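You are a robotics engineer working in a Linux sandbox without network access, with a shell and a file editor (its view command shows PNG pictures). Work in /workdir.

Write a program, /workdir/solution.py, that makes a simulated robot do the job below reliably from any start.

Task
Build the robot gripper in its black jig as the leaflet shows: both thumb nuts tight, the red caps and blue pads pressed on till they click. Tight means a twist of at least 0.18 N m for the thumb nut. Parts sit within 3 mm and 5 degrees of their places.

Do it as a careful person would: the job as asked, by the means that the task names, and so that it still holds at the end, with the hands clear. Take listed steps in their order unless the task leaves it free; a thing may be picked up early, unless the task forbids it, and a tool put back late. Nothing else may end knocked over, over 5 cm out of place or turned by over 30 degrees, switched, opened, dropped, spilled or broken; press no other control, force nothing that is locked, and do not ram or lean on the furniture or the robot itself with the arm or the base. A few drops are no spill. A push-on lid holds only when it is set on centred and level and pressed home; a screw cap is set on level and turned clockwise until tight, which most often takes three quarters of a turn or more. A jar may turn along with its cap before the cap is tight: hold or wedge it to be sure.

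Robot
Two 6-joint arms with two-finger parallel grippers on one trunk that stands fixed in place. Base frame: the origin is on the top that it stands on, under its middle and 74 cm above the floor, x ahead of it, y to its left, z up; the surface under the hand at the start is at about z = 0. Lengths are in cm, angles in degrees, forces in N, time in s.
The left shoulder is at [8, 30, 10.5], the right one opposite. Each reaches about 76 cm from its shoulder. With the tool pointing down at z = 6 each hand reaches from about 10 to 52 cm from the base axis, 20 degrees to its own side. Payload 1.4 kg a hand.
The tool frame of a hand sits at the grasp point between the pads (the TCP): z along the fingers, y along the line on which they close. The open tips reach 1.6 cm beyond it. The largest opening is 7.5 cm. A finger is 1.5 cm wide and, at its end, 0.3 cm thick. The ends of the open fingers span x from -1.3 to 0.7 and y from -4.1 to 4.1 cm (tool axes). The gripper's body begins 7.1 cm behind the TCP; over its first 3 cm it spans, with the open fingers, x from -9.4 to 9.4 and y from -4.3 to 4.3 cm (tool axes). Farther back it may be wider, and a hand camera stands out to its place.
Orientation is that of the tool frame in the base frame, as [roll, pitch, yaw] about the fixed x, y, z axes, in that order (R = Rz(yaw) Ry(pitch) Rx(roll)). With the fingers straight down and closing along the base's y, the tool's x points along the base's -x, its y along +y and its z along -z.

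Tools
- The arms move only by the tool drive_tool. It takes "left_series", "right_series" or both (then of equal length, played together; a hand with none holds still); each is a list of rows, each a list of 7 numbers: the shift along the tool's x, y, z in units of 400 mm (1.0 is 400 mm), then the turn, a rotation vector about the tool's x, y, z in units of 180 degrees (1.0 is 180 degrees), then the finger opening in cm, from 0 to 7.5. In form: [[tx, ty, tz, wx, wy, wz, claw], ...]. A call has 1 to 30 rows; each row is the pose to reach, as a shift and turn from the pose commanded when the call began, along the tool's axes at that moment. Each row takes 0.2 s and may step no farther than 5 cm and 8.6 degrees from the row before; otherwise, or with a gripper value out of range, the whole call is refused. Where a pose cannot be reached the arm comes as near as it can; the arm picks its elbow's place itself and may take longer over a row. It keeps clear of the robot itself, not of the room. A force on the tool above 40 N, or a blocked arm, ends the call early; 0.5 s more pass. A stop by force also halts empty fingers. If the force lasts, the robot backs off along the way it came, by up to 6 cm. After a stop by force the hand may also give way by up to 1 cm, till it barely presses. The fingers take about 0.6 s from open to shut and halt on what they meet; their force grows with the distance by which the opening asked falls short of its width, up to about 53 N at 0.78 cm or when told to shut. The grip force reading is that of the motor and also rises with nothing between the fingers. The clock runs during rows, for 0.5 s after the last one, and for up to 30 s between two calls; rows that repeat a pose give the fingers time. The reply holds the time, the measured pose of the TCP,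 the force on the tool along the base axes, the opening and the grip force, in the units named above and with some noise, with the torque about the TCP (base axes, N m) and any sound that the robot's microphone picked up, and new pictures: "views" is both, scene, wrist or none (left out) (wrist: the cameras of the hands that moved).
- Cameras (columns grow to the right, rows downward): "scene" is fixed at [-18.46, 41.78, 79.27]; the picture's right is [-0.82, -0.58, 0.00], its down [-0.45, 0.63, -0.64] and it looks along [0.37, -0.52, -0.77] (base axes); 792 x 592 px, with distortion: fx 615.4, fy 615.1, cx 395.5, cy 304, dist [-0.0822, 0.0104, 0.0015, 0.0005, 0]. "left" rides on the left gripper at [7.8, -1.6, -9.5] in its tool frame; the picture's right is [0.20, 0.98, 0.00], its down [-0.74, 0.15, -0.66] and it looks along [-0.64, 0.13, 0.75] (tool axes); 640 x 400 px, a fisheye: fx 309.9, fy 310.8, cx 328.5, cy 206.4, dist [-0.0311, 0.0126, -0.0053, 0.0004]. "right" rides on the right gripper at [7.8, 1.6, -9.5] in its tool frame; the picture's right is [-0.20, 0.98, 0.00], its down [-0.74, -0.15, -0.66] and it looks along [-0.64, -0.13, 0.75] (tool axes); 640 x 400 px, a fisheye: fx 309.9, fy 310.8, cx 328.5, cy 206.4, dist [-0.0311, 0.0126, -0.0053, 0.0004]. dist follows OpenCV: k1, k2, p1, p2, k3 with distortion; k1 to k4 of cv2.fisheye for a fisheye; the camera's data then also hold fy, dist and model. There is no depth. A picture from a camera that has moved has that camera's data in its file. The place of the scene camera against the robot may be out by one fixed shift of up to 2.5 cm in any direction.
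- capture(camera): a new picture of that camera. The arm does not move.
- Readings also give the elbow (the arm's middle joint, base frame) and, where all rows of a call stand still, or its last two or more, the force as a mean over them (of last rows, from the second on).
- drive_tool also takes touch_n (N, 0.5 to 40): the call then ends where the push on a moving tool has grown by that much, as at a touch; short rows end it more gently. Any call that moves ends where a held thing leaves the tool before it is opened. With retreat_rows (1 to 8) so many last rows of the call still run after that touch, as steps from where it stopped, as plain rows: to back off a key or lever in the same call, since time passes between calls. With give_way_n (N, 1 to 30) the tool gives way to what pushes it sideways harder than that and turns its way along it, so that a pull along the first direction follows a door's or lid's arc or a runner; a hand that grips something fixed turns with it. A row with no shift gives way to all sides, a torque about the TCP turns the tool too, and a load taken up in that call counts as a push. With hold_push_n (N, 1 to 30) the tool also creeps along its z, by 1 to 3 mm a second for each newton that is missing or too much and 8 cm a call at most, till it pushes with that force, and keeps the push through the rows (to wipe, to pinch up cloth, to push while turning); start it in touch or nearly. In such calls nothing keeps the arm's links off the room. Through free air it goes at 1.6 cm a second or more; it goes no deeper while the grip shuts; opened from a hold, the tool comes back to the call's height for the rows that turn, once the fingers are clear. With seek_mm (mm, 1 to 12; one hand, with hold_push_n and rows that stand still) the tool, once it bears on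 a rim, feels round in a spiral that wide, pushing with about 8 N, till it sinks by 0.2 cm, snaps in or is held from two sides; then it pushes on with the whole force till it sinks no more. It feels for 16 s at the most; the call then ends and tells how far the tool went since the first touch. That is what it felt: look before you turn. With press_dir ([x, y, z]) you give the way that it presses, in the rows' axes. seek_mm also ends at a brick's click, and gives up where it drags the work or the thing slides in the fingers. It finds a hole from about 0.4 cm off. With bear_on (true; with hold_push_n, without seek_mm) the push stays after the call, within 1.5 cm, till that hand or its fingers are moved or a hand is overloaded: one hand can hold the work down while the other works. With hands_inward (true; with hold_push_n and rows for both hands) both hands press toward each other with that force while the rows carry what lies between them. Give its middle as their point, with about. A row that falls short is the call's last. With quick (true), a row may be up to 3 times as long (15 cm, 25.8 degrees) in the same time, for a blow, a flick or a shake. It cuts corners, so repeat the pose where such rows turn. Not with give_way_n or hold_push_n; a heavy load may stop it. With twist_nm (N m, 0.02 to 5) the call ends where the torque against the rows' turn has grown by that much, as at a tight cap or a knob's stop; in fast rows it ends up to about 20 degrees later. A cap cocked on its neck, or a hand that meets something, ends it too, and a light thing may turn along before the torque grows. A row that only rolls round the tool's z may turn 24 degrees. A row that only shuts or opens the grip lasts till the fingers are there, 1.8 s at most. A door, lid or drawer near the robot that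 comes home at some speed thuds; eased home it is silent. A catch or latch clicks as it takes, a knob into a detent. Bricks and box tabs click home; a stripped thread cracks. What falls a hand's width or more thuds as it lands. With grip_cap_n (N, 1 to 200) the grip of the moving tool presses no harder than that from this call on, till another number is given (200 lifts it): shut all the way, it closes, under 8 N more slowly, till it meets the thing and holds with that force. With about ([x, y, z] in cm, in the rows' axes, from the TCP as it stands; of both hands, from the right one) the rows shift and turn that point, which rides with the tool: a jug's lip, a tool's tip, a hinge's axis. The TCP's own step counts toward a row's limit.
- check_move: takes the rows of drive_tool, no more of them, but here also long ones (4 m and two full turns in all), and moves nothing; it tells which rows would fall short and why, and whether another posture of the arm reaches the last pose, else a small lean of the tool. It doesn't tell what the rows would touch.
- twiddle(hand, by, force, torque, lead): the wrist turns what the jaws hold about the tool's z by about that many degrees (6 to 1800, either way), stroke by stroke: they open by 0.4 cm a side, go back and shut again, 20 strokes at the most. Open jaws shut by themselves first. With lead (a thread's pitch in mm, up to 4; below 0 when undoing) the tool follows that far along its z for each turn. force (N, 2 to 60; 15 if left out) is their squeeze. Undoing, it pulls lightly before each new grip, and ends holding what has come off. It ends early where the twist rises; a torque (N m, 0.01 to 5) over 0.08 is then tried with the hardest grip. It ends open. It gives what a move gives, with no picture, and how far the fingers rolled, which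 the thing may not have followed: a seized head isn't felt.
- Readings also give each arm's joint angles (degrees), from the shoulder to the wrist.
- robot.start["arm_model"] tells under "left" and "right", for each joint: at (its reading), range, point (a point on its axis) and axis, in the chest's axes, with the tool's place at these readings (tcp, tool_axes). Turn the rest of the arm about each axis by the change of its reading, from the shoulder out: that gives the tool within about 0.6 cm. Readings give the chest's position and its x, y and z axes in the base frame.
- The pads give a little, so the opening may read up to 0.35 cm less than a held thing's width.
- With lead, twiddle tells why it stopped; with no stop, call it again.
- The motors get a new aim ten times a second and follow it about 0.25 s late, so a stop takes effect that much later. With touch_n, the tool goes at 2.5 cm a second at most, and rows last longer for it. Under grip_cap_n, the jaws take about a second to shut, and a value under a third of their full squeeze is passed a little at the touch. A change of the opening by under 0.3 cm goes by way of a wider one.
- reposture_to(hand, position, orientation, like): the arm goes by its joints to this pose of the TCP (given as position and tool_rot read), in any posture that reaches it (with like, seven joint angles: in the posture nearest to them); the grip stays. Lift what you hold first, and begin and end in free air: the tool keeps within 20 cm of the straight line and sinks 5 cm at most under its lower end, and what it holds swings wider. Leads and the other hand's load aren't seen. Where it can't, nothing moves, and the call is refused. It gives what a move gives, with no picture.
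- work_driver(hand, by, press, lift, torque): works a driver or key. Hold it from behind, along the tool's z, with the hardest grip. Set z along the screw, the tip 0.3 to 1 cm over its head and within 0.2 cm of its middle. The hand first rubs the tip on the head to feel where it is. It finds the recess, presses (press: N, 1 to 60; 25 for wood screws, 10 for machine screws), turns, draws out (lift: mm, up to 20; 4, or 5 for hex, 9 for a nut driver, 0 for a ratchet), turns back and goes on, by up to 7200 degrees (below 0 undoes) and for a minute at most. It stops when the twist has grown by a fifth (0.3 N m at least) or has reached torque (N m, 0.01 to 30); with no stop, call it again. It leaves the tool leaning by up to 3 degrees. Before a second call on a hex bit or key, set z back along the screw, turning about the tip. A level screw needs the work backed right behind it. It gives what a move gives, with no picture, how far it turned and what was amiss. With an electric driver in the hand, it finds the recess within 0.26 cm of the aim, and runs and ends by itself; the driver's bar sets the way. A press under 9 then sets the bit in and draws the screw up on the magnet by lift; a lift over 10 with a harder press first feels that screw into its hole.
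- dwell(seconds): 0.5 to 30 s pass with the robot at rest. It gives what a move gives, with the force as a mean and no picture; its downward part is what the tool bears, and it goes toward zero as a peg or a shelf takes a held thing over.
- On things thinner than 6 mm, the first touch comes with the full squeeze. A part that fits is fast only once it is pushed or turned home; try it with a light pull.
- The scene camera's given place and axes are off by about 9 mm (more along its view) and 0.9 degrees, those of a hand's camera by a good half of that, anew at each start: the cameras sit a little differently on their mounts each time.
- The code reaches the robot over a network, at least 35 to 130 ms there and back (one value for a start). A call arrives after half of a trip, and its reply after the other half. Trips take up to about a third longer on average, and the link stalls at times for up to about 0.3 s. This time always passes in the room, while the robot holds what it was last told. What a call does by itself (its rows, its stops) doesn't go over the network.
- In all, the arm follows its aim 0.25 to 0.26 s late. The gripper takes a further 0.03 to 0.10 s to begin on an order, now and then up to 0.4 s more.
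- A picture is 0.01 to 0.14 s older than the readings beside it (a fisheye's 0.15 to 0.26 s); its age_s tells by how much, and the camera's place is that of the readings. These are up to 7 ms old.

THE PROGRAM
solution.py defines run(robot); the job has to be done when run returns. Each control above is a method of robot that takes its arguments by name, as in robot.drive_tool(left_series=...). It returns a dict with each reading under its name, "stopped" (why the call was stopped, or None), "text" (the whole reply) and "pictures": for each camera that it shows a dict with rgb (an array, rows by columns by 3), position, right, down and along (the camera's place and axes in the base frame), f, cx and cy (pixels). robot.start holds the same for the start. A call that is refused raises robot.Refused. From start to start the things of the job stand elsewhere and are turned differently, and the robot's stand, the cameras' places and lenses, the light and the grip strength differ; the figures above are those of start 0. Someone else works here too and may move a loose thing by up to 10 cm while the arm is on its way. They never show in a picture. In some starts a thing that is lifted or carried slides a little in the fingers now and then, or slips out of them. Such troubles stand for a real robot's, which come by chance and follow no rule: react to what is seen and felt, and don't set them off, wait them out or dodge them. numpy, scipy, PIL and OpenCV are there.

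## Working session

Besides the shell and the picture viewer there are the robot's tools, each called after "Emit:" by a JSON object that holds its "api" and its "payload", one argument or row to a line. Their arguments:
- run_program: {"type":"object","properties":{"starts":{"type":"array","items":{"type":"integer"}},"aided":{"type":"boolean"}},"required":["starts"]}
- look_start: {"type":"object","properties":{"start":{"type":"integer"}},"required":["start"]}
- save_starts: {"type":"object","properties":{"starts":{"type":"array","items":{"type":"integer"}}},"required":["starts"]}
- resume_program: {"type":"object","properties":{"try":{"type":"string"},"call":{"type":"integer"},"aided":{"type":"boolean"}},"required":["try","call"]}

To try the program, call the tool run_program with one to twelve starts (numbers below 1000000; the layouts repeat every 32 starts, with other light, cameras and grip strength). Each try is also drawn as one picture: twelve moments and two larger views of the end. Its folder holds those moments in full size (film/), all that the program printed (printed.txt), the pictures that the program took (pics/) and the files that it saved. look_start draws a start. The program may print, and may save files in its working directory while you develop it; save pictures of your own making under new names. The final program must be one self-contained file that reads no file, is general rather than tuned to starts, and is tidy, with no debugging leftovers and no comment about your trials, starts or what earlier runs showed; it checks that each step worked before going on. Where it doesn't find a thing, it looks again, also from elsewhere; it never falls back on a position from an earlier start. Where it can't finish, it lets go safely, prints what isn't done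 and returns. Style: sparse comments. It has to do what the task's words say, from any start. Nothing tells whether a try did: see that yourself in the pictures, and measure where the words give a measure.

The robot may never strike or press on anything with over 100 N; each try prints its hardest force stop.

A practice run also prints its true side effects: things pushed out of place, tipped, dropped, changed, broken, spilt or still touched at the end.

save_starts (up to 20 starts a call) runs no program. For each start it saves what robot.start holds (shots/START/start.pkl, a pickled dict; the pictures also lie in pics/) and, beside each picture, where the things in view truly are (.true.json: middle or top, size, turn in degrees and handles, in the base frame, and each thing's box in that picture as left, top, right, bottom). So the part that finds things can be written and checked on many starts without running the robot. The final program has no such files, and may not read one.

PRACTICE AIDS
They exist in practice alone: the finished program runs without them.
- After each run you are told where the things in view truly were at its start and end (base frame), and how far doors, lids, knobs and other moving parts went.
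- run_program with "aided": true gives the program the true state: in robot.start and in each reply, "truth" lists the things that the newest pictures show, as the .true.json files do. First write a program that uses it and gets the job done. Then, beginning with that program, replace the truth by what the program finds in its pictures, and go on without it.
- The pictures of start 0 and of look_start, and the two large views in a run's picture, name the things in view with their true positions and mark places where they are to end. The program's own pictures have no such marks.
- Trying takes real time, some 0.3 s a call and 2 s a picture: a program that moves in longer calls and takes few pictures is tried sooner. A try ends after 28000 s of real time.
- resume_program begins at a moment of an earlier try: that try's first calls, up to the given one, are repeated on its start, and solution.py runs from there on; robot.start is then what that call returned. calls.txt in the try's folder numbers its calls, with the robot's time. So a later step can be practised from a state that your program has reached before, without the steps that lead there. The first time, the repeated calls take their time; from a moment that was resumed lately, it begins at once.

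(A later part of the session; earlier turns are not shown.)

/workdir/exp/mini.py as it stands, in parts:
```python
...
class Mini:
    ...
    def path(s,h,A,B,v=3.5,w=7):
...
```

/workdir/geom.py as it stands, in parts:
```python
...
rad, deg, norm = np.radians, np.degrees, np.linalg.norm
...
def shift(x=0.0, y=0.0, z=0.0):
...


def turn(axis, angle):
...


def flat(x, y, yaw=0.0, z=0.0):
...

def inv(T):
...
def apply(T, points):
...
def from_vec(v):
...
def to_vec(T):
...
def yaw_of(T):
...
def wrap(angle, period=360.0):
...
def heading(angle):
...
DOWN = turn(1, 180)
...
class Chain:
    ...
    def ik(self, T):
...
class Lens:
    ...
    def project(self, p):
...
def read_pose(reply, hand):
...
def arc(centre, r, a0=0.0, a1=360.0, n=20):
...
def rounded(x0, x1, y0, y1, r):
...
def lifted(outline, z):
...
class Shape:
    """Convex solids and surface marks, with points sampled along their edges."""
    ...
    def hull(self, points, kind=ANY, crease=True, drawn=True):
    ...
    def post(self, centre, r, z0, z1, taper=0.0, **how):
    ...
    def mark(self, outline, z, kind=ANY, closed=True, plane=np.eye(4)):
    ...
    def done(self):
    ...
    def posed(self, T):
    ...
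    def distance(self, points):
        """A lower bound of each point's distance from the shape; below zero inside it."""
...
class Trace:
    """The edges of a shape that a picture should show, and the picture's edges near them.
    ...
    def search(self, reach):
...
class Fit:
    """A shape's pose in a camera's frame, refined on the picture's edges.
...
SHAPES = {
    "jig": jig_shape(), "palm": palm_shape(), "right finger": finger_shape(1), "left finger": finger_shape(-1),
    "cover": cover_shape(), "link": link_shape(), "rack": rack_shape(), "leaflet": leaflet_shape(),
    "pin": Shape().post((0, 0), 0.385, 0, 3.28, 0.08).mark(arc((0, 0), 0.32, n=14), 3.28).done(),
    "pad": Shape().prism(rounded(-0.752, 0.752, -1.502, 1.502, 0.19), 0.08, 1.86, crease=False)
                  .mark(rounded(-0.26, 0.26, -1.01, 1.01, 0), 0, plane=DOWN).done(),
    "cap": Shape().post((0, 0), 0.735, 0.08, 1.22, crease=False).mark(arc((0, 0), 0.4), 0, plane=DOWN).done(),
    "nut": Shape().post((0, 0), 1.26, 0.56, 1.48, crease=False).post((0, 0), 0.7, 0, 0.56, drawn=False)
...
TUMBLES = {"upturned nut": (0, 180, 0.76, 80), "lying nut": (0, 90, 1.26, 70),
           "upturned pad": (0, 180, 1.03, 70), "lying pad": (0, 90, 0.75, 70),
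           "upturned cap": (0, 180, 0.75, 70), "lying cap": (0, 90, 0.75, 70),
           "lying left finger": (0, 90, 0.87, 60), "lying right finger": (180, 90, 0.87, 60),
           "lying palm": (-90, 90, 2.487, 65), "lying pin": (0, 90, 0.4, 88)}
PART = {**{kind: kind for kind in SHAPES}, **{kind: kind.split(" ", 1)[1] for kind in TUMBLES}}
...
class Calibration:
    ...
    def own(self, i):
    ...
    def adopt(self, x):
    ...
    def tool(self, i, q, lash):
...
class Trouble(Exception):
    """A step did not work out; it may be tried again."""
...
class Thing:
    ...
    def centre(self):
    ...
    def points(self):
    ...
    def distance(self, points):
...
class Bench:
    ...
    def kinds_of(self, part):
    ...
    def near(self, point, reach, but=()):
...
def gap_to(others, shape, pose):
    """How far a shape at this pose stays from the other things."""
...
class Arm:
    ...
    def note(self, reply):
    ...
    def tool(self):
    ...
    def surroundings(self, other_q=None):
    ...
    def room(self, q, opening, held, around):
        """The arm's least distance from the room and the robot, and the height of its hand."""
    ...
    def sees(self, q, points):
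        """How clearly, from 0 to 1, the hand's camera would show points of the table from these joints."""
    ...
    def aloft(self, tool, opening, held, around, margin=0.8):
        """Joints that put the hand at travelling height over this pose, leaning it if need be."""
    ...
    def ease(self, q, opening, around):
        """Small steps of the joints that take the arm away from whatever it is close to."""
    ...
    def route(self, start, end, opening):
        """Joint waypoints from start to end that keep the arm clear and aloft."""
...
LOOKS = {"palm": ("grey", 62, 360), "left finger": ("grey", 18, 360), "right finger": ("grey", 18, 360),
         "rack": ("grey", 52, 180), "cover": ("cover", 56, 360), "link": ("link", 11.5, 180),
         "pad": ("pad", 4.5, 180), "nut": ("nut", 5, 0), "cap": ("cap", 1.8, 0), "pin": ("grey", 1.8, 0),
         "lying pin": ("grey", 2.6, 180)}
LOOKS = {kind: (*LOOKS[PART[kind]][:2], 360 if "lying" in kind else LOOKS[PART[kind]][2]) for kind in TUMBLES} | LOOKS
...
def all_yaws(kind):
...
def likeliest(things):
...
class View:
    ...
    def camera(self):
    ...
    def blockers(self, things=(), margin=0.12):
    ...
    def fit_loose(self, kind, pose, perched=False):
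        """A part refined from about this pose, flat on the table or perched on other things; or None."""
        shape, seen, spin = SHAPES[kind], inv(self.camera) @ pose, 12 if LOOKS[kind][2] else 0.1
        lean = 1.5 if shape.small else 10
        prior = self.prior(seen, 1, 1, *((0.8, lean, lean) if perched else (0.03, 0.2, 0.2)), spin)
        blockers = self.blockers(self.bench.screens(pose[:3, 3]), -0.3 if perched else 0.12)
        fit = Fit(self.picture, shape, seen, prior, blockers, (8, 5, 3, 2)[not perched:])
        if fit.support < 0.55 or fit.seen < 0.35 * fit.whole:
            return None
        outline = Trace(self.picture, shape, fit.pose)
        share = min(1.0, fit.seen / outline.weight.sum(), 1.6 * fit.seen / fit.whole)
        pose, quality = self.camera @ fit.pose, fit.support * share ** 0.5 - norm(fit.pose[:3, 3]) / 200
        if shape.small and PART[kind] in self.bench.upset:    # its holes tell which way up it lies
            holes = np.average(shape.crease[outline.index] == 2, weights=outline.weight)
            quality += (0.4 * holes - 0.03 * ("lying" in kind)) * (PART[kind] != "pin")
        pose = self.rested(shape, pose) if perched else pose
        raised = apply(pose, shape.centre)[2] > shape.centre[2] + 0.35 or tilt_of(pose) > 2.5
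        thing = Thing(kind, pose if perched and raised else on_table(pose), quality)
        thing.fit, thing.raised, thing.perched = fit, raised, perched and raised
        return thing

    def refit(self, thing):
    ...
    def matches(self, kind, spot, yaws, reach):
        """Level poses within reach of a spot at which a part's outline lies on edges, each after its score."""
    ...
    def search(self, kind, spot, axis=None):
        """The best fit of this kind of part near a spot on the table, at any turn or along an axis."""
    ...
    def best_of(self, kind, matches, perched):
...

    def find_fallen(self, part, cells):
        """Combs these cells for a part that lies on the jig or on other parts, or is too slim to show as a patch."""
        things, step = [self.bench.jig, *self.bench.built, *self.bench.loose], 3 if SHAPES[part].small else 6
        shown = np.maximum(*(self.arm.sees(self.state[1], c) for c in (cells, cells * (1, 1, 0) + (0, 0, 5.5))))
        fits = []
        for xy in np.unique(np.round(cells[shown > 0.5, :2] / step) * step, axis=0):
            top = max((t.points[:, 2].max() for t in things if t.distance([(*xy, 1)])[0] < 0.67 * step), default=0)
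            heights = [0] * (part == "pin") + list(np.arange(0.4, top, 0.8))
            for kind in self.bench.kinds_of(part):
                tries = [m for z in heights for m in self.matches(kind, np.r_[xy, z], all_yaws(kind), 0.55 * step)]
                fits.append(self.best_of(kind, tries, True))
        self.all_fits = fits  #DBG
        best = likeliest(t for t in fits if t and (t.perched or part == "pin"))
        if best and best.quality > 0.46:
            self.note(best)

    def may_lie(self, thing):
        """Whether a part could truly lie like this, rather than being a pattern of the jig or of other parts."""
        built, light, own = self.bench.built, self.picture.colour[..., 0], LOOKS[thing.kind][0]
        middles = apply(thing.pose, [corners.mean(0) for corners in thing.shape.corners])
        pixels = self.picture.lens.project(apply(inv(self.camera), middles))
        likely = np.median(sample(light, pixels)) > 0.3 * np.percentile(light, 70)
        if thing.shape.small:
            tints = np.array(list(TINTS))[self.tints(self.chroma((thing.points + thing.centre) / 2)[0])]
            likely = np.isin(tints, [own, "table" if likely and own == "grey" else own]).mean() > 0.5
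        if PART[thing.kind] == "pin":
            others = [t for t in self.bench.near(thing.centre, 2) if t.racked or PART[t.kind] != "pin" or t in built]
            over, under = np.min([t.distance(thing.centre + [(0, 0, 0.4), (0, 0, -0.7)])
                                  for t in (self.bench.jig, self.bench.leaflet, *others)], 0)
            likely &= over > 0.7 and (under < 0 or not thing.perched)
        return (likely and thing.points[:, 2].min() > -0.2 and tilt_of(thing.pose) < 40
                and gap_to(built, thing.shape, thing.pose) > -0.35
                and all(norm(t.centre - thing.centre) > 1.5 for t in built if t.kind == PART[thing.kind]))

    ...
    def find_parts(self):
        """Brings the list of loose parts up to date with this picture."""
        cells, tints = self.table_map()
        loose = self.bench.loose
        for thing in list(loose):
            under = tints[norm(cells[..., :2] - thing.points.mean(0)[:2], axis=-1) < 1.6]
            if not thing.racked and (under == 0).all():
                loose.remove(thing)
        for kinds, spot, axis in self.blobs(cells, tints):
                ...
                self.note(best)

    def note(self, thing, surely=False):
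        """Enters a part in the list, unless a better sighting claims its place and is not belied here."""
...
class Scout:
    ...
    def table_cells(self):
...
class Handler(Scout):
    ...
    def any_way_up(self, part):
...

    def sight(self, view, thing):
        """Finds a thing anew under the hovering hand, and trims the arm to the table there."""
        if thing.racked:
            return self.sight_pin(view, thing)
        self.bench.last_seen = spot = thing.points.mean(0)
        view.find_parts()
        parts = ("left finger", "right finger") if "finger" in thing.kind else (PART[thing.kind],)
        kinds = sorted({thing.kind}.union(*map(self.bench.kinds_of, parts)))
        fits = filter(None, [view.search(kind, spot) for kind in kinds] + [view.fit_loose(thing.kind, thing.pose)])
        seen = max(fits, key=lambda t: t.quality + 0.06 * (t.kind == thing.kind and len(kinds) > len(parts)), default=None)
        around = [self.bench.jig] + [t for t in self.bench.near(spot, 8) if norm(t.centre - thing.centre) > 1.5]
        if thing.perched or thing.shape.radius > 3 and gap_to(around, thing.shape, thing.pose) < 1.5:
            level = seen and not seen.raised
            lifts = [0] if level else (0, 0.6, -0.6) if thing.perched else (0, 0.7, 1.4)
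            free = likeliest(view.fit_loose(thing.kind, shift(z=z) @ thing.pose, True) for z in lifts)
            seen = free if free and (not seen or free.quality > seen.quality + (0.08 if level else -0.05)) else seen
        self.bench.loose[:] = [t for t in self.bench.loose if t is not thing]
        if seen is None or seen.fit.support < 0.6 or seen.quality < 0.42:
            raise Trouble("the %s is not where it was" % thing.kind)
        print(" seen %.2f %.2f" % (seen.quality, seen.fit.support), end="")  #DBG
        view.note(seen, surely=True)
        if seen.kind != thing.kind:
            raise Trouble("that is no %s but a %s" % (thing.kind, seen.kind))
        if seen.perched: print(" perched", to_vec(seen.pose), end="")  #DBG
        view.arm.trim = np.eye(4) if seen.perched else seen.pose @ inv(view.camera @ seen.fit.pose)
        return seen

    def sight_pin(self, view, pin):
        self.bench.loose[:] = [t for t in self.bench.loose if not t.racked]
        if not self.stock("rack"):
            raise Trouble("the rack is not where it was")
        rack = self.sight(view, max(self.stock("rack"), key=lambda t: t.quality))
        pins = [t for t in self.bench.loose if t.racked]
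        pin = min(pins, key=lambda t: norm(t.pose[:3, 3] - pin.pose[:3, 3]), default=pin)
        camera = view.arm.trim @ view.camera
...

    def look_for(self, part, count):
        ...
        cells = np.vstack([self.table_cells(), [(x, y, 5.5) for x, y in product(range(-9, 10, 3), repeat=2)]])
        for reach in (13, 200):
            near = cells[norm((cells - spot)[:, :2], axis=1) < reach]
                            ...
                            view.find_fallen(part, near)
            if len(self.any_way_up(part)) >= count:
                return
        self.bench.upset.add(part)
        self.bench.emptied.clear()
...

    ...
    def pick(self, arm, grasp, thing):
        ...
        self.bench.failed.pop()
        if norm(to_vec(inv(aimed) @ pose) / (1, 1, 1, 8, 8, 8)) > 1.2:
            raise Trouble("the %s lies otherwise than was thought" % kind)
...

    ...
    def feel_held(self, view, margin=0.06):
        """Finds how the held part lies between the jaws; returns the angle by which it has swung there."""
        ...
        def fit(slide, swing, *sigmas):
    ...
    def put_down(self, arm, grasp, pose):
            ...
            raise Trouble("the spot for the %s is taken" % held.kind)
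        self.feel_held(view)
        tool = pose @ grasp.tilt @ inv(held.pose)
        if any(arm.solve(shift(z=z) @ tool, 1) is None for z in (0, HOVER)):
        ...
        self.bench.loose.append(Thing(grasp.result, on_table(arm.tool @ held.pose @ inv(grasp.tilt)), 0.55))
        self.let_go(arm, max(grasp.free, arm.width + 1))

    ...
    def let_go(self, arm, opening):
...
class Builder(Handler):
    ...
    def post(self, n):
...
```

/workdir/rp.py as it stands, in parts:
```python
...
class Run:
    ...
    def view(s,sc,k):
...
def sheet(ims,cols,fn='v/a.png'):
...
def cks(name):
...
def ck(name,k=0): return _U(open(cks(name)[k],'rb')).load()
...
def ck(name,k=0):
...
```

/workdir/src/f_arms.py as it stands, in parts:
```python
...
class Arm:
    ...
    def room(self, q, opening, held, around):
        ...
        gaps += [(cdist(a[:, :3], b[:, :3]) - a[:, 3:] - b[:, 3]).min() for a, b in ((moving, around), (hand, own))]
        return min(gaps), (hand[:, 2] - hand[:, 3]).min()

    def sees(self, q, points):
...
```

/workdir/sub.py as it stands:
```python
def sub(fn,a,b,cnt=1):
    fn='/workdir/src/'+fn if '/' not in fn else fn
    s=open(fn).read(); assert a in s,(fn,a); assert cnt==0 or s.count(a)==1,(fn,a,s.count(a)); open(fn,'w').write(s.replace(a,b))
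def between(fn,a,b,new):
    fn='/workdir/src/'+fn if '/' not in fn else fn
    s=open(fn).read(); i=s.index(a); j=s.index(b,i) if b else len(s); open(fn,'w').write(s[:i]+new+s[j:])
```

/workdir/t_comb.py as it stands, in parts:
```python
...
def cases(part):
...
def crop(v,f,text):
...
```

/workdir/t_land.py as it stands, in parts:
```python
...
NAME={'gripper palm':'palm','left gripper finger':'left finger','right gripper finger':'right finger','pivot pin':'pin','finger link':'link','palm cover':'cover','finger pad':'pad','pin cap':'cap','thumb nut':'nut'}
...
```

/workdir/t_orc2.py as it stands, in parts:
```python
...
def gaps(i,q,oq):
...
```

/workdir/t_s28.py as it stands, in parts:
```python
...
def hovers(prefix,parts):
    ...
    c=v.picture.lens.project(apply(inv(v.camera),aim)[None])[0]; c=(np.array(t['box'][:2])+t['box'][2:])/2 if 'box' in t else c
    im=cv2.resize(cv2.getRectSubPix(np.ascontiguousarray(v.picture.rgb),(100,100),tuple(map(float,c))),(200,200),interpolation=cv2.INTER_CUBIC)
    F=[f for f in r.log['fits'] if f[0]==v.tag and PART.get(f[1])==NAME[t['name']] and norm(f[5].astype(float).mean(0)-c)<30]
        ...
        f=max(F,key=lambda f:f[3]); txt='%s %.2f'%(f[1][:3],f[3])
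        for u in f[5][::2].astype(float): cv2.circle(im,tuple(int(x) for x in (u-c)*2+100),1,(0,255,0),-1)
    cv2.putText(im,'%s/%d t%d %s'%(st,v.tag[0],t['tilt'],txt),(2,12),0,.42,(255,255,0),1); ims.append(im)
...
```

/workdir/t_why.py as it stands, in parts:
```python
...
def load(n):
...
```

View /workdir/v/a.png

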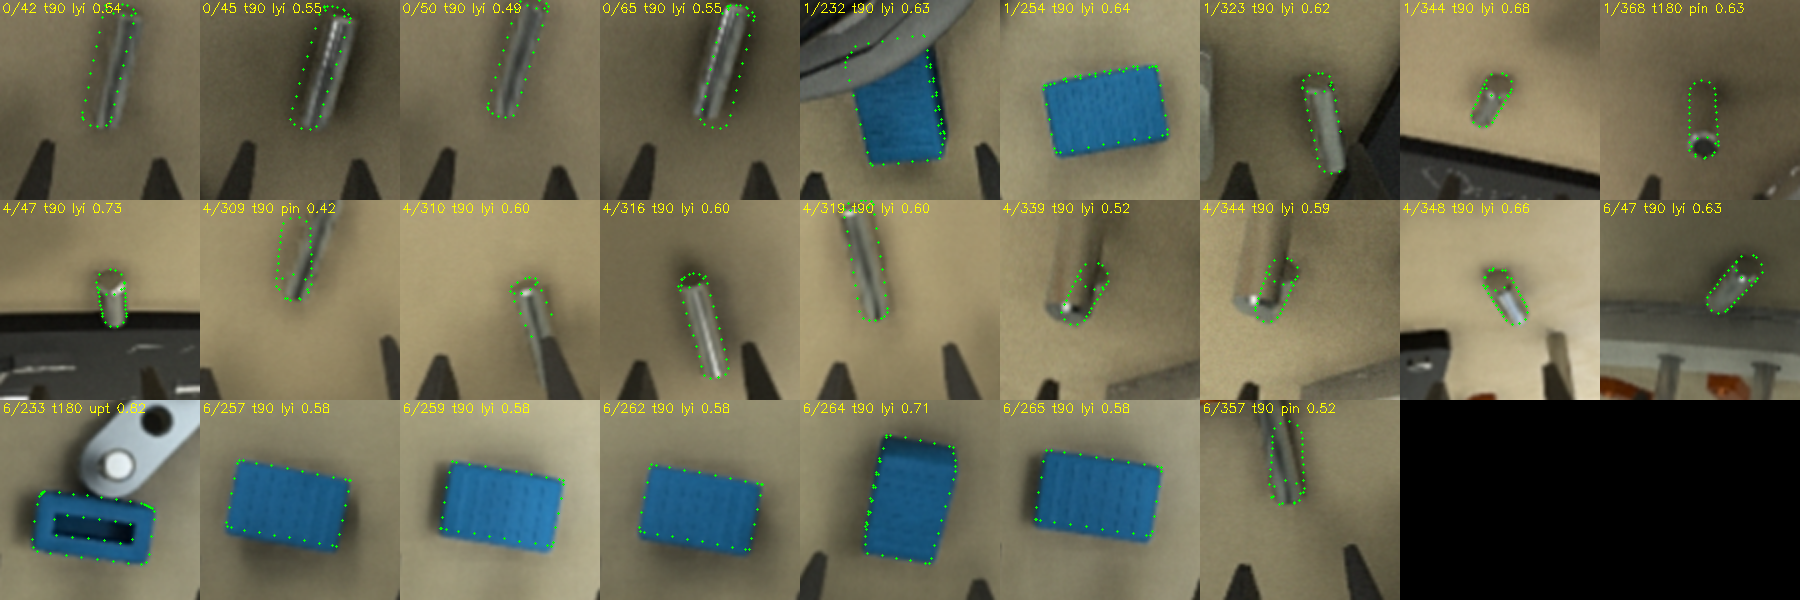

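```bash
cd /workdir && python - <<'EOF'
from rp import *
r=Run('028_start0'); c=r.log['calls'][-1]; print([l for l in c[3]['text'].splitlines() if 'reach' in l])
s=ck('028_start0',-1); a=s.arms[1]; print(a.q, a.other.q, a.width, a.rest)
around=a.surroundings(); print(a.room(a.q,a.width,None,around))
print([q.round() for q in a.ease(a.q,a.width,around)])
up=a.aloft(a.tool,a.width,None,around,0); print('up',up)
for t in np.linspace(0,1,11): q=a.q+t*(a.rest-a.q); print(q.round(),np.array(a.room(q,a.width,None,around)))
try: print(a.route(a.q,a.rest,a.width))
except Trouble as t: print(t)
for c in r.log['calls'][-2:]:
    rows=np.array(c[2]['right_series']); o=read_pose(r.calls[c[0]-1][3],'right')
    print([a.chain.ik(o@from_vec(x[:6]*(40,40,40,180,180,180))).round() for x in rows[::4]])
EOF
```

```text
["right hand out of reach, approached as far as the arm can: row 2 (row 2: the arm can't take that pose from this posture; short by 0.9 cm and 3.0 degrees)"]
[-124.26  -26.58   84.62  201.18  -13.66 -162.7 ] [14.57  4.07 82.48 79.35  0.21  0.03] 2.77 [-44.   4.  82.  80.   0.   0.]
(np.float64(-0.7728762395160391), np.float64(34.16440888155605))
[array([-124.,  -27.,   85.,  201.,  -14., -163.]), array([-124.,  -27.,   85.,  199.,  -14., -163.]), array([-124.,  -27.,   85.,  196.,  -14., -163.]), array([-124.,  -27.,   85.,  194.,  -14., -163.]), array([-124.,  -27.,   85.,  194.,  -14., -165.]), array([-124.,  -27.,   85.,  194.,  -14., -168.]), array([-124.,  -27.,   85.,  194.,  -14., -170.]), array([-124.,  -27.,   85.,  194.,  -16., -170.]), array([-124.,  -27.,   85.,  194.,  -16., -173.])]
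up None
[-124.  -27.   85.  201.  -14. -163.] [-0.77 34.16]
[-116.  -24.   84.  189.  -12. -146.] [ 0.02 33.06]
[-108.  -20.   84.  177.  -11. -130.] [-4.04 32.82]
[-100.  -17.   84.  165.  -10. -114.] [-4.52 31.6 ]
[-92. -14.  84. 153.  -8. -98.] [-3.   29.02]
[-84. -11.  83. 141.  -7. -81.] [ 0.02 26.76]
[-76.  -8.  83. 128.  -5. -65.] [ 3.42 24.73]
[-68.  -5.  83. 116.  -4. -49.] [ 7.17 22.86]
[-60.  -2.  83. 104.  -3. -33.] [ 6.76 21.17]
[-52.   1.  82.  92.  -1. -16.] [ 5.33 19.71]
[-44.   4.  82.  80.   0.   0.] [ 5.29 18.6 ]
no clear way for the right arm
[array([135.,  16., 103.,  73., -14.,  53.]), array([138.,   2.,  96.,  74., -11.,  50.]), array([139., -16.,  88.,  71.,  -8.,  50.]), array([139., -34.,  80.,  69.,  -4.,  49.]), array([ -40.,  -13.,   79.,  207.,    1., -132.]), array([ -53.,   -0.,   79.,  210.,   -2., -134.]), array([ -80.,   -6.,   80.,  208.,   -2., -144.]), array([-101.,  -19.,   83.,  204.,   -2., -157.])]
[array([-117.,  -25.,   84.,  202.,   -8., -163.]), array([ 50., -40.,  86.,  66.,   2.,   4.]), array([ 32., -33.,  91.,  66.,   3.,  -8.]), array([ 15., -26.,  95.,  67.,   3., -19.]), array([ -1., -19., 100.,  67.,   3., -30.]), array([-17., -13., 104.,  67.,   3., -41.]), array([-33.,  -6., 109.,  68.,   3., -51.]), array([-47.,   0., 116.,  65.,   3., -61.])]
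```

```bash
cd /workdir && python - <<'EOF'
from sub import *
sub('f_arms.py','''        return min(gaps), (hand[:, 2] - hand[:, 3]).min()
''','''        gaps.append((hand[0, :2] - own[0, :2]) @ (own[1, :2] - own[0, :2]) / 1.5 - 4)    # the wrist stays ahead of the foot
        return min(gaps), (hand[:, 2] - hand[:, 3]).min()
''')
EOF
sed -i 's/(100,100),tuple(map(float,c))),(200,200)/(W,W),tuple(map(float,c))),(200,200)/; s/(u-c)\*2+100/(u-c)*200\/W+100/; s/^  ims=\[\]/  ims=[]; W=int(sys.argv[2])/' t_s28.py; python t_s28.py cap 66
```

```text
(no output)
```

View /workdir/v/a.png

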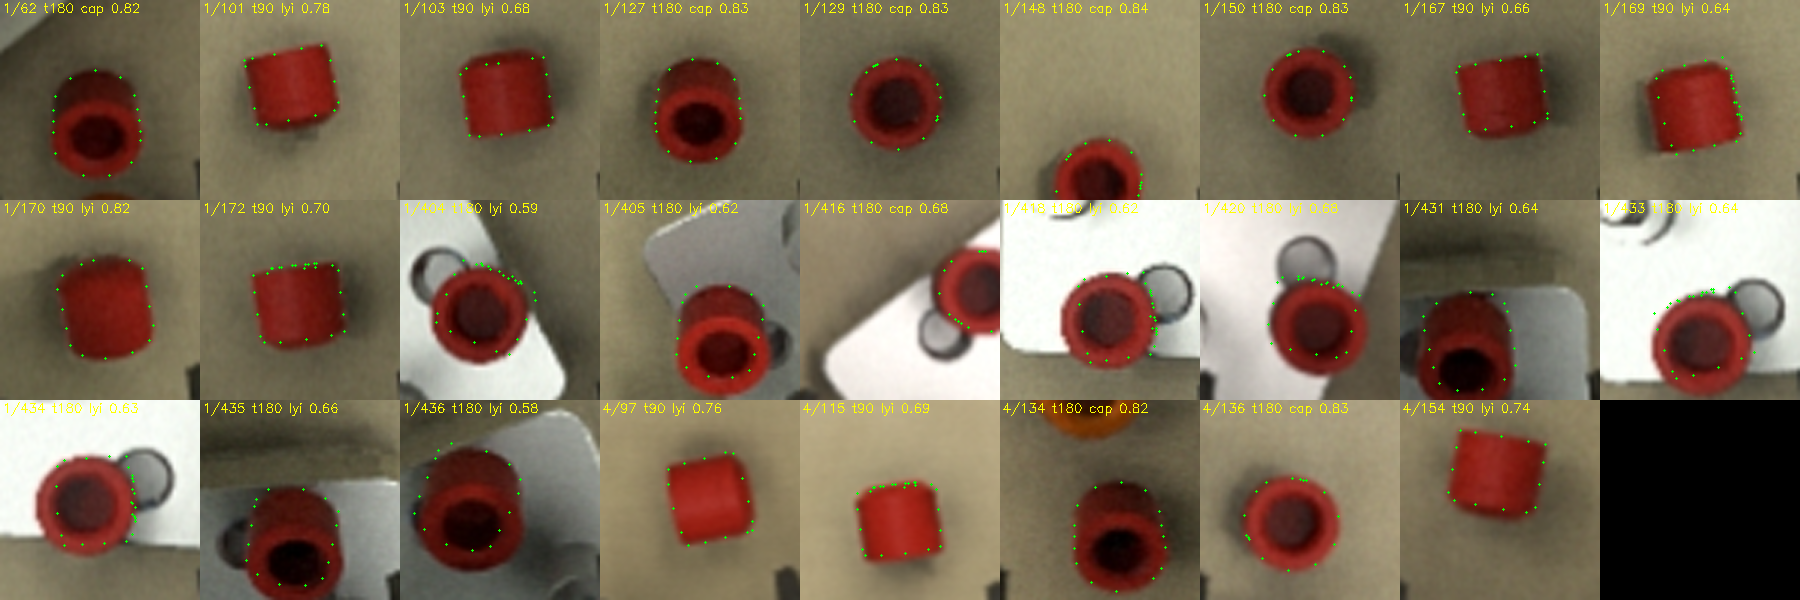

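```bash
cd /workdir && cat > t_dim.py <<'EOF'
import os; os.environ['OPENBLAS_NUM_THREADS']='1'
from t_land import *
import geom
cv2.setNumThreads(1)
part=sys.argv[1]; cases=[]
for d in sorted(glob.glob('runs/028*'))+sorted(glob.glob('runs/027*')):
    r=Run(d); s=ck(os.path.basename(d),-1)
    for k,(tag,state,width,x,held) in enumerate(r.log['views']):
        if width>5 or held: continue
        rep=r.calls[tag[0]][3]; s.cal.adopt(x); tool=s.cal.tool(*state); aim=tool[:3,3]+tool[:3,2]*(tool[2,3]-.6)/-tool[2,2]
        F=[f for f in r.log['fits'] if f[0]==tag and PART.get(f[1])==part]
        if not F: continue
        v=r.view(s,k); toj=v.camera@inv(v.picture.given); cam=v.camera
        T=[t for t in rep.get('truth') or [] if NAME.get(t['name'])==part and norm((apply(toj,t['centre'])-aim)[:2])<4 and t['centre'][2]<1.3]
        if not T: continue
        kind={0:part,1:'lying '+part,2:'upturned '+part}[round(T[0].get('tilt',0)/90)]
        F=[f for f in F if f[1]==kind and norm((cam@f[2])[:2,3]-aim[:2])<3]
        if F:
            f=max(F,key=lambda f:f[3])
            if f[3]>.5: cases.append((kind,v.picture,f[2],v.blockers(),v.prior(f[2],1,1,.03,.2,.2,12 if LOOKS[kind][2] else .1),cam))
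print(Counter(c[0] for c in cases))
def test(shape,hs,label):
    out={}
    for kind,pic,pose,bl,prior,cam in cases:
        if kind!=part:
            yaw,ang,_,_=TUMBLES[kind]; sh=shape.posed(shift(z=hs[ang==180])@turn(1,ang)@shift(z=-shape.centre[2]))
        else: sh=shape
        fs=sorted((Fit(pic,sh,pose@turn(2,a),prior,bl,(5,3,2)) for a in ((0,180) if 'lying' in kind else (0,))),key=lambda f:-f.support)
        out.setdefault(kind,[]).append((fs[0].support,fs[0].support-fs[-1].support,norm((cam@fs[0].pose-cam@pose)[:2,3])))
    print(label,{k[:3]:np.r_[np.mean(v,0),np.min(v,0)[0]] for k,v in out.items()},flush=True)
if part=='cap':
    for z0,z1,tp,r,h in [(.08,1.22,0,.735,.4),(0.03,1.3,0,.735,.4),(0.03,1.35,.1,.735,.4),(0,1.38,.15,.735,.44),(0.03,1.33,.12,.735,.46),(0.0,1.33,.08,.735,.46),(0.0,1.3,.08,.735,.48),(0.03,1.3,.08,.72,.46)]:
        test(Shape().post((0,0),r,z0,z1,tp,crease=False).mark(arc((0,0),h),z0,plane=DOWN).done() if 0 else Shape().post((0,0),r,z0,z1,tp,crease=False).mark(arc((0,0),h),-z0,plane=DOWN).done(),(.735,z1/2+.02),(z0,z1,tp,r,h))
else:
    def pad(z0,z1,tp,w=.752):
        o=lambda d:rounded(-w+d,w-d,-1.502+d,1.502-d,.19)
        return Shape().hull(np.vstack([lifted(o(0),z0),lifted(o(0),z1-tp),lifted(o(tp),z1)]),crease=False).mark(rounded(-0.26,0.26,-1.01,1.01,0),-z0,plane=DOWN).done()
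    for a in [(.08,1.86,0),(0.03,1.92,0),(0.03,1.97,.1),(0,2,.15),(0,1.95,.08),(0,1.9,0)]: test(pad(*a),(.75,a[1]/2+.02),a)
EOF
python t_dim.py cap > v/d1.txt & python t_dim.py pad; wait; cat v/d1.txt
```

```text
Counter({'pad': 9, 'lying pad': 7, 'upturned pad': 1})
(0.08, 1.86, 0) {'pad': array([0.83, 0.  , 0.  , 0.79]), 'lyi': array([0.61, 0.02, 0.01, 0.58]), 'upt': array([0.82, 0.  , 0.02, 0.82])}
(0.03, 1.92, 0) {'pad': array([0.82, 0.  , 0.01, 0.77]), 'lyi': array([0.79, 0.  , 0.08, 0.65]), 'upt': array([0.82, 0.  , 0.01, 0.82])}
(0.03, 1.97, 0.1) {'pad': array([0.83, 0.  , 0.02, 0.78]), 'lyi': array([0.81, 0.01, 0.08, 0.66]), 'upt': array([0.82, 0.  , 0.  , 0.82])}
(0, 2, 0.15) {'pad': array([0.83, 0.  , 0.03, 0.78]), 'lyi': array([0.82, 0.01, 0.08, 0.66]), 'upt': array([0.81, 0.  , 0.  , 0.81])}
(0, 1.95, 0.08) {'pad': array([0.83, 0.  , 0.03, 0.78]), 'lyi': array([0.82, 0.  , 0.08, 0.65]), 'upt': array([0.82, 0.  , 0.  , 0.82])}
(0, 1.9, 0) {'pad': array([0.82, 0.  , 0.02, 0.77]), 'lyi': array([0.8 , 0.  , 0.08, 0.65]), 'upt': array([0.82, 0.  , 0.01, 0.82])}
Counter({'cap': 17, 'lying cap': 9, 'upturned cap': 7})
(0.08, 1.22, 0, 0.735, 0.4) {'cap': array([0.83, 0.  , 0.  , 0.74]), 'upt': array([0.78, 0.  , 0.04, 0.75]), 'lyi': array([0.72, 0.06, 0.02, 0.64])}
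(0.03, 1.3, 0, 0.735, 0.4) {'cap': array([0.8 , 0.  , 0.01, 0.67]), 'upt': array([0.77, 0.  , 0.02, 0.75]), 'lyi': array([0.79, 0.03, 0.04, 0.75])}
(0.03, 1.35, 0.1, 0.735, 0.4) {'cap': array([0.82, 0.  , 0.01, 0.69]), 'upt': array([0.78, 0.  , 0.  , 0.75]), 'lyi': array([0.81, 0.05, 0.05, 0.79])}
(0, 1.38, 0.15, 0.735, 0.44) {'cap': array([0.82, 0.  , 0.02, 0.69]), 'upt': array([0.82, 0.  , 0.02, 0.8 ]), 'lyi': array([0.79, 0.07, 0.06, 0.77])}
(0.03, 1.33, 0.12, 0.735, 0.46) {'cap': array([0.82, 0.  , 0.02, 0.72]), 'upt': array([0.82, 0.  , 0.01, 0.8 ]), 'lyi': array([0.82, 0.06, 0.05, 0.79])}
(0.0, 1.33, 0.08, 0.735, 0.46) {'cap': array([0.81, 0.  , 0.02, 0.68]), 'upt': array([0.81, 0.  , 0.01, 0.79]), 'lyi': array([0.79, 0.04, 0.05, 0.78])}
(0.0, 1.3, 0.08, 0.735, 0.48) {'cap': array([0.82, 0.  , 0.03, 0.69]), 'upt': array([0.79, 0.  , 0.02, 0.76]), 'lyi': array([0.8 , 0.05, 0.05, 0.78])}
(0.03, 1.3, 0.08, 0.72, 0.46) {'cap': array([0.83, 0.  , 0.01, 0.74]), 'upt': array([0.81, 0.  , 0.01, 0.8 ]), 'lyi': array([0.82, 0.06, 0.04, 0.79])}
```

```bash
cd /workdir && python - <<'EOF'
from sub import *
D='d_models.py'
sub(D,'''0.19), 0.08, 1.86, crease=False)''','''0.19), 0.03, 1.92, crease=False)''')
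sub(D,'''Shape().post((0, 0), 0.735, 0.08, 1.22, crease=False).mark(arc((0, 0), 0.4), 0, plane=DOWN).done(),''','''Shape().post((0, 0), 0.73, 0.03, 1.32, 0.1, crease=False).mark(arc((0, 0), 0.46), 0, plane=DOWN).done(),''')
sub(D,'''"upturned cap": (0, 180, 0.75, 70), "lying cap": (0, 90, 0.75, 70),''','''"upturned cap": (0, 180, 0.7, 77), "lying cap": (0, 90, 0.75, 70),''')
G='g_find.py'
sub(G,'''        if fit.support < 0.55 or fit.seen < 0.35 * fit.whole:
            return None
''','''        if fit.support < (0.45 if PART[kind] == "pin" else 0.55) or fit.seen < 0.35 * fit.whole:
            return None
''')
between(G,'    def find_fallen(self','    def may_lie',
'''    def comb(self, kind, xy, reach):
        """The best fit of a kind near a place, at whatever height the things there may hold it."""
        things = [self.bench.jig, *self.bench.built, *self.bench.loose]
        top = max((t.points[:, 2].max() for t in things if t.distance([(*xy, 1)])[0] < 1.2 * reach), default=0)
        heights = [0] * (PART[kind] == "pin") + list(np.arange(0.4, top, 0.8))
        return self.best_of(kind, [m for z in heights for m in self.matches(kind, np.r_[xy, z], all_yaws(kind), reach)], True)

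    def find_fallen(self, part, cells):
        """Combs these cells for a part that lies on the jig or on other parts, or is too slim to show as a patch."""
        step = 3 if SHAPES[part].small else 6
        shown = np.maximum(*(self.arm.sees(self.state[1], c) for c in (cells, cells * (1, 1, 0) + (0, 0, 5.5))))
        places = np.unique(np.round(cells[shown > 0.5, :2] / step) * step, axis=0)
        fits = [self.comb(kind, xy, 0.55 * step) for xy in places for kind in self.bench.kinds_of(part)]
        self.all_fits = fits  #DBG
        best = likeliest(t for t in fits if t and (t.perched or part == "pin"))
        if best and best.quality > 0.46:
            self.note(best)

    def identify(self, thing):
        """A part that may lie any way up, found anew; near ties go to what was believed."""
        spot, kinds = thing.centre, sorted({thing.kind, *self.bench.kinds_of(PART[thing.kind])})
        fits = [self.search(kind, spot + (*step, 0)) for kind in kinds for step in ((0, 0), *heading(np.r_[0:360:90]).T)]
        fits += [self.fit_loose(t.kind, t.pose @ turn(2, 180)) for t in fits if t and LOOKS[t.kind][2] == 360]
        fits += [t for t in (self.comb(kind, spot[:2], 2) for kind in kinds) if t and t.perched]

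        def credit(t):
            turned = abs(wrap(yaw_of(t.pose) - yaw_of(thing.pose), LOOKS[t.kind][2] or 1))
            return t.quality + 0.08 * (t.kind == thing.kind and turned < 45) - 0.03 * t.perched

        return max((t for t in [*fits, self.refit(thing)] if t and self.may_lie(t)), key=credit, default=None)

''')
between('j_handle.py','    def sight(self, view, thing):','    def sight_pin',
'''    def sight(self, view, thing):
        """Finds a thing anew under the hovering hand, and trims the arm to the table there."""
        if thing.racked:
            return self.sight_pin(view, thing)
        if thing.kind not in TUMBLES:
            self.bench.last_seen = thing.points.mean(0)
        view.find_parts()
        tumbler = thing.shape.small and PART[thing.kind] in self.bench.upset
        seen = view.identify(thing) if tumbler else self.find_again(view, thing)
        self.bench.loose[:] = [t for t in self.bench.loose if t is not thing]
        if seen is None or PART[seen.kind] != "pin" and (seen.fit.support < 0.6 or seen.quality < 0.42):
            raise Trouble("the %s is not where it was" % thing.kind)
        print(" seen %.2f %.2f" % (seen.quality, seen.fit.support), end="")  #DBG
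        view.note(seen, surely=True)
        if seen.kind != thing.kind:
            raise Trouble("the %s turns out to be a %s" % (thing.kind, seen.kind))
        if seen.perched: print(" perched", to_vec(seen.pose), end="")  #DBG
        view.arm.trim = np.eye(4) if seen.perched else seen.pose @ inv(view.camera @ seen.fit.pose)
        return seen

    def find_again(self, view, thing):
        spot = thing.points.mean(0)
        parts = ("left finger", "right finger") if "finger" in thing.kind else (PART[thing.kind],)
        kinds = sorted({thing.kind}.union(*map(self.bench.kinds_of, parts)))
        seen = likeliest([view.search(kind, spot) for kind in kinds] + [view.fit_loose(thing.kind, thing.pose)])
        around = [self.bench.jig] + [t for t in self.bench.near(spot, 8) if norm(t.centre - thing.centre) > 1.5]
        if thing.perched or not thing.shape.small and gap_to(around, thing.shape, thing.pose) < 1.5:
            level = seen and not seen.raised
            lifts = [0] if level else (0, 0.6, -0.6) if thing.perched else (0, 0.7, 1.4)
            free = likeliest(view.fit_loose(thing.kind, shift(z=z) @ thing.pose, True) for z in lifts)
            seen = free if free and (not seen or free.quality > seen.quality + (0.08 if level else -0.05)) else seen
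        return seen

''')
J='j_handle.py'
sub(J,'''        for reach in (13, 200):''','''        for reach in (13, 24, 200):''')
sub(J,'''            if len(self.any_way_up(part)) >= count:
                return
''','''            found = sorted(self.any_way_up(part), key=lambda t: -t.quality)
            if len(found) >= count:
                self.bench.loose[:] = [t for t in self.bench.loose if t not in found[count:] or t.kind == part]
                return
''')
sub(J,'''(1, 1, 1, 8, 8, 8)) > 1.2:''','''(1, 1, 1, 8, 8, 20 if kind in TUMBLES else 8)) > 1.2:''')
sub(J,'''        self.feel_held(view)
        tool = pose @ grasp.tilt''','''        self.feel_held(view, 0.16 if held.kind in TUMBLES else 0.06)
        tool = pose @ grasp.tilt''')
sub(J,'''        self.let_go(arm, max(grasp.free, arm.width + 1))''','''        self.bench.last_seen = pose[:3, 3]
        self.let_go(arm, max(grasp.free, arm.width + 1))''')
EOF
cat src/[a-y]_*.py > geom.py
cat > t_id.py <<'EOF'
import os; os.environ['OPENBLAS_NUM_THREADS']='1'
from t_s28 import *
cv2.setNumThreads(1)
ims=[]
for st,k,r,s,v,t,aim in hovers(sys.argv[1],sys.argv[2].split(',')):
    c0=[f for f in cks(os.path.basename(r.dir)) if int(f.split('_')[-1][:-4])<v.tag[0]]; b=ck(os.path.basename(r.dir),len(c0)-1).bench
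    part=NAME[t['name']]; s.bench.loose[:]=[x for x in b.loose if PART[x.kind]!=part or x.racked]; s.bench.upset={part}
    kind=('lying ' if t['tilt']<135 or part=='pin' else 'upturned ')+part
    yaw=yaw_of(s.cal.tool(*v.state)@DOWN)
    t0=time.time(); f=v.identify(Thing(kind,flat(*aim[:2],yaw)))
    c=v.picture.lens.project(apply(inv(v.camera),aim)[None])[0]; W=100
    im=cv2.resize(cv2.getRectSubPix(np.ascontiguousarray(v.picture.rgb),(W,W),tuple(map(float,c))),(170,170),interpolation=cv2.INTER_CUBIC)
    if f:
        for u in Trace(v.picture,f.shape,f.fit.pose).uv[::2]: cv2.circle(im,tuple(int(x) for x in (u-c)*170/W+85),1,(0,255,0),-1)
    cv2.putText(im,'%s/%d t%d %s %.0fs'%(st,v.tag[0],t['tilt'],'%s%s %.2f'%(f.kind[:3],'^'*int(f.perched),f.quality) if f else '-',time.time()-t0),(2,12),0,.38,(255,255,0),1); ims.append(im)
pickle.dump(ims,open('v/id_%s.pkl'%sys.argv[2][:3],'wb'))
EOF
python t_id.py 028 pin,pad & python t_id.py 028 cap; wait; python -c "
from rp import *
sheet(pickle.load(open('v/id_pin.pkl','rb'))+pickle.load(open('v/id_cap.pkl','rb')),11)"
```

```text
(no output)
```

View /workdir/v/a.png

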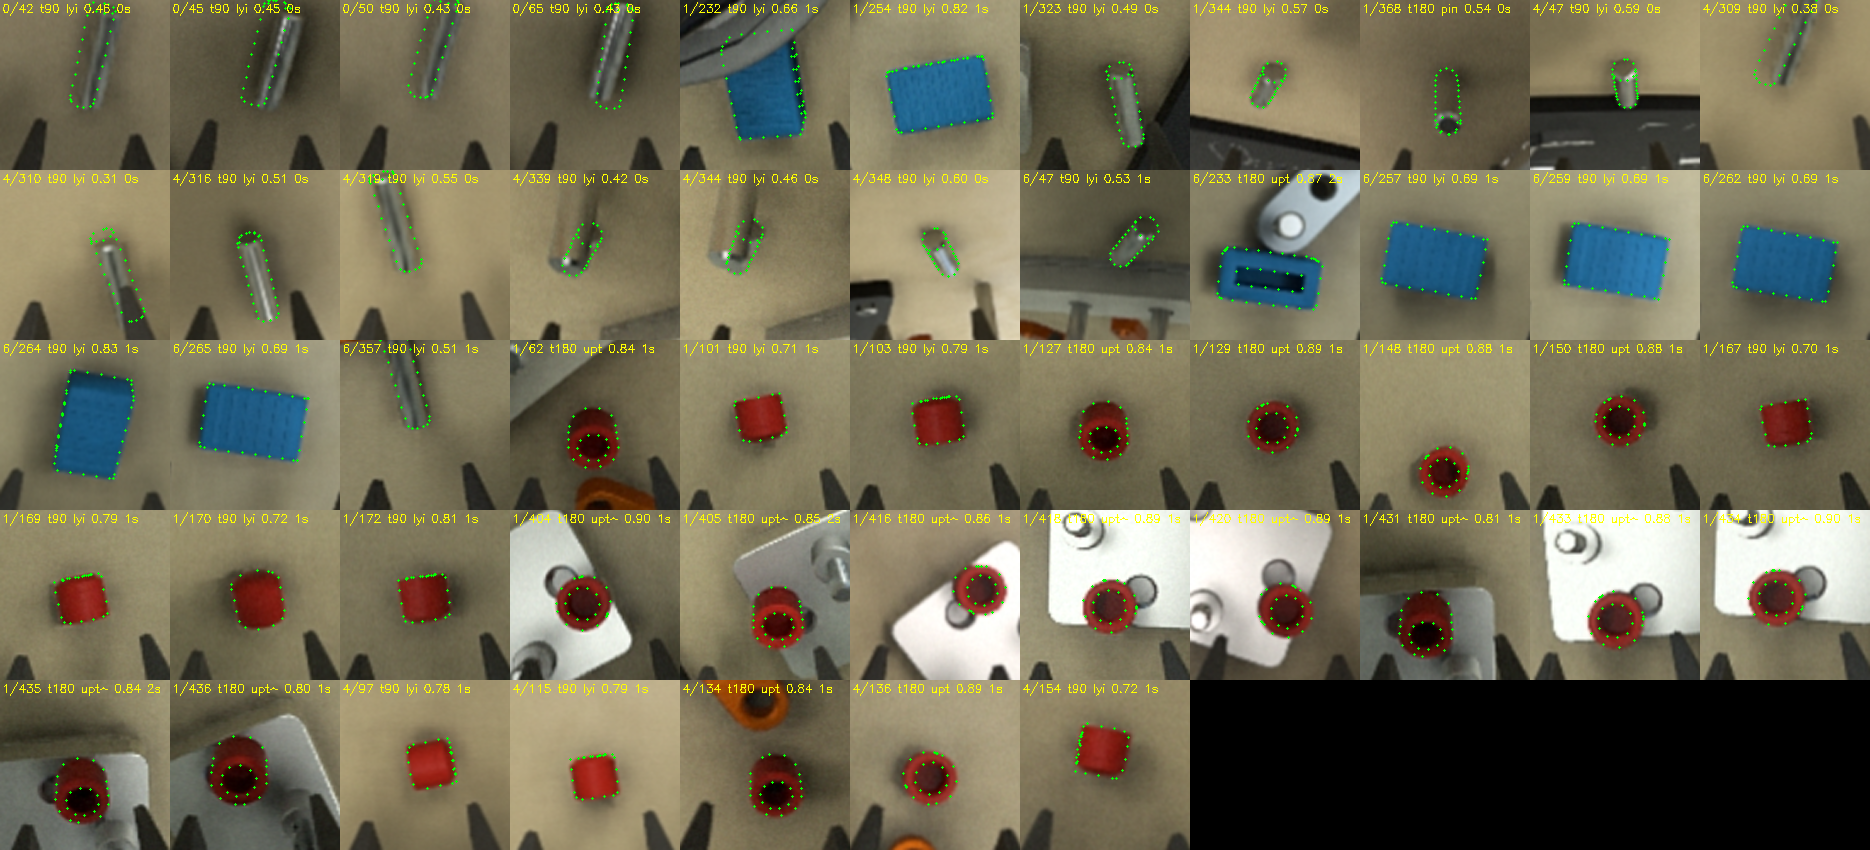

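```bash
cd /workdir && python - <<'EOF'
from sub import *
sub('g_find.py','''            if not thing.racked and (under == 0).all():
''','''            if PART[thing.kind] != "pin" and (under == 0).all():    # pins mirror the table
''')
EOF
cat src/[a-y]_*.py > geom.py
cat > t_fp.py <<'EOF'
import os; os.environ['OPENBLAS_NUM_THREADS']='1'
from t_comb import *
ims=[]
for name,k0,a,b in eval(sys.argv[1]):
    r=Run(name); s=ck(name,k0); cells=np.vstack([s.table_cells(),[(x,y,5.5) for x,y in product(range(-9,10,3),repeat=2)]]); base=list(s.bench.loose)
    for k,(tag,state,width,x,held) in enumerate(r.log['views']):
        if not a<tag[0]<=b or width<7: continue
        v=r.view(s,k); s.cal.adopt(x); s.bench.upset={'pin'}; s.bench.loose[:]=base; v.find_parts()
        blob=[t for t in s.bench.loose if PART[t.kind]=='pin' and not t.racked and t not in base]
        v.find_fallen('pin',cells); F=[]
        for f in sorted(filter(None,v.all_fits),key=lambda f:-f.quality):
            if all(norm(f.centre-g.centre)>.9 for g in F) and f.quality>.44: F.append(f)
        ims+=[(f.quality,crop(v,f,'%s/%d %s%s%s%.2f'%(name[9:],tag[0],'B'*(f in blob),f.kind[0],'^'*int(f.perched),f.quality))) for f in F+blob]
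pickle.dump(ims,open(sys.argv[2],'wb'))
EOF
time (python t_fp.py "[('028_start0',0,39,68)]" v/fp0.pkl & python t_fp.py "[('028_start6',4,352,395),('028_start4',4,302,345)]" v/fp1.pkl; wait); python -c "
from rp import *
A=sorted(pickle.load(open('v/fp0.pkl','rb'))+pickle.load(open('v/fp1.pkl','rb')),key=lambda a:-a[0]); print(len(A)); sheet([a[1] for a in A[:84]],12)"
```

```text
155
real	7m2.295s
user	10m6.602s
sys	0m0.460s
```

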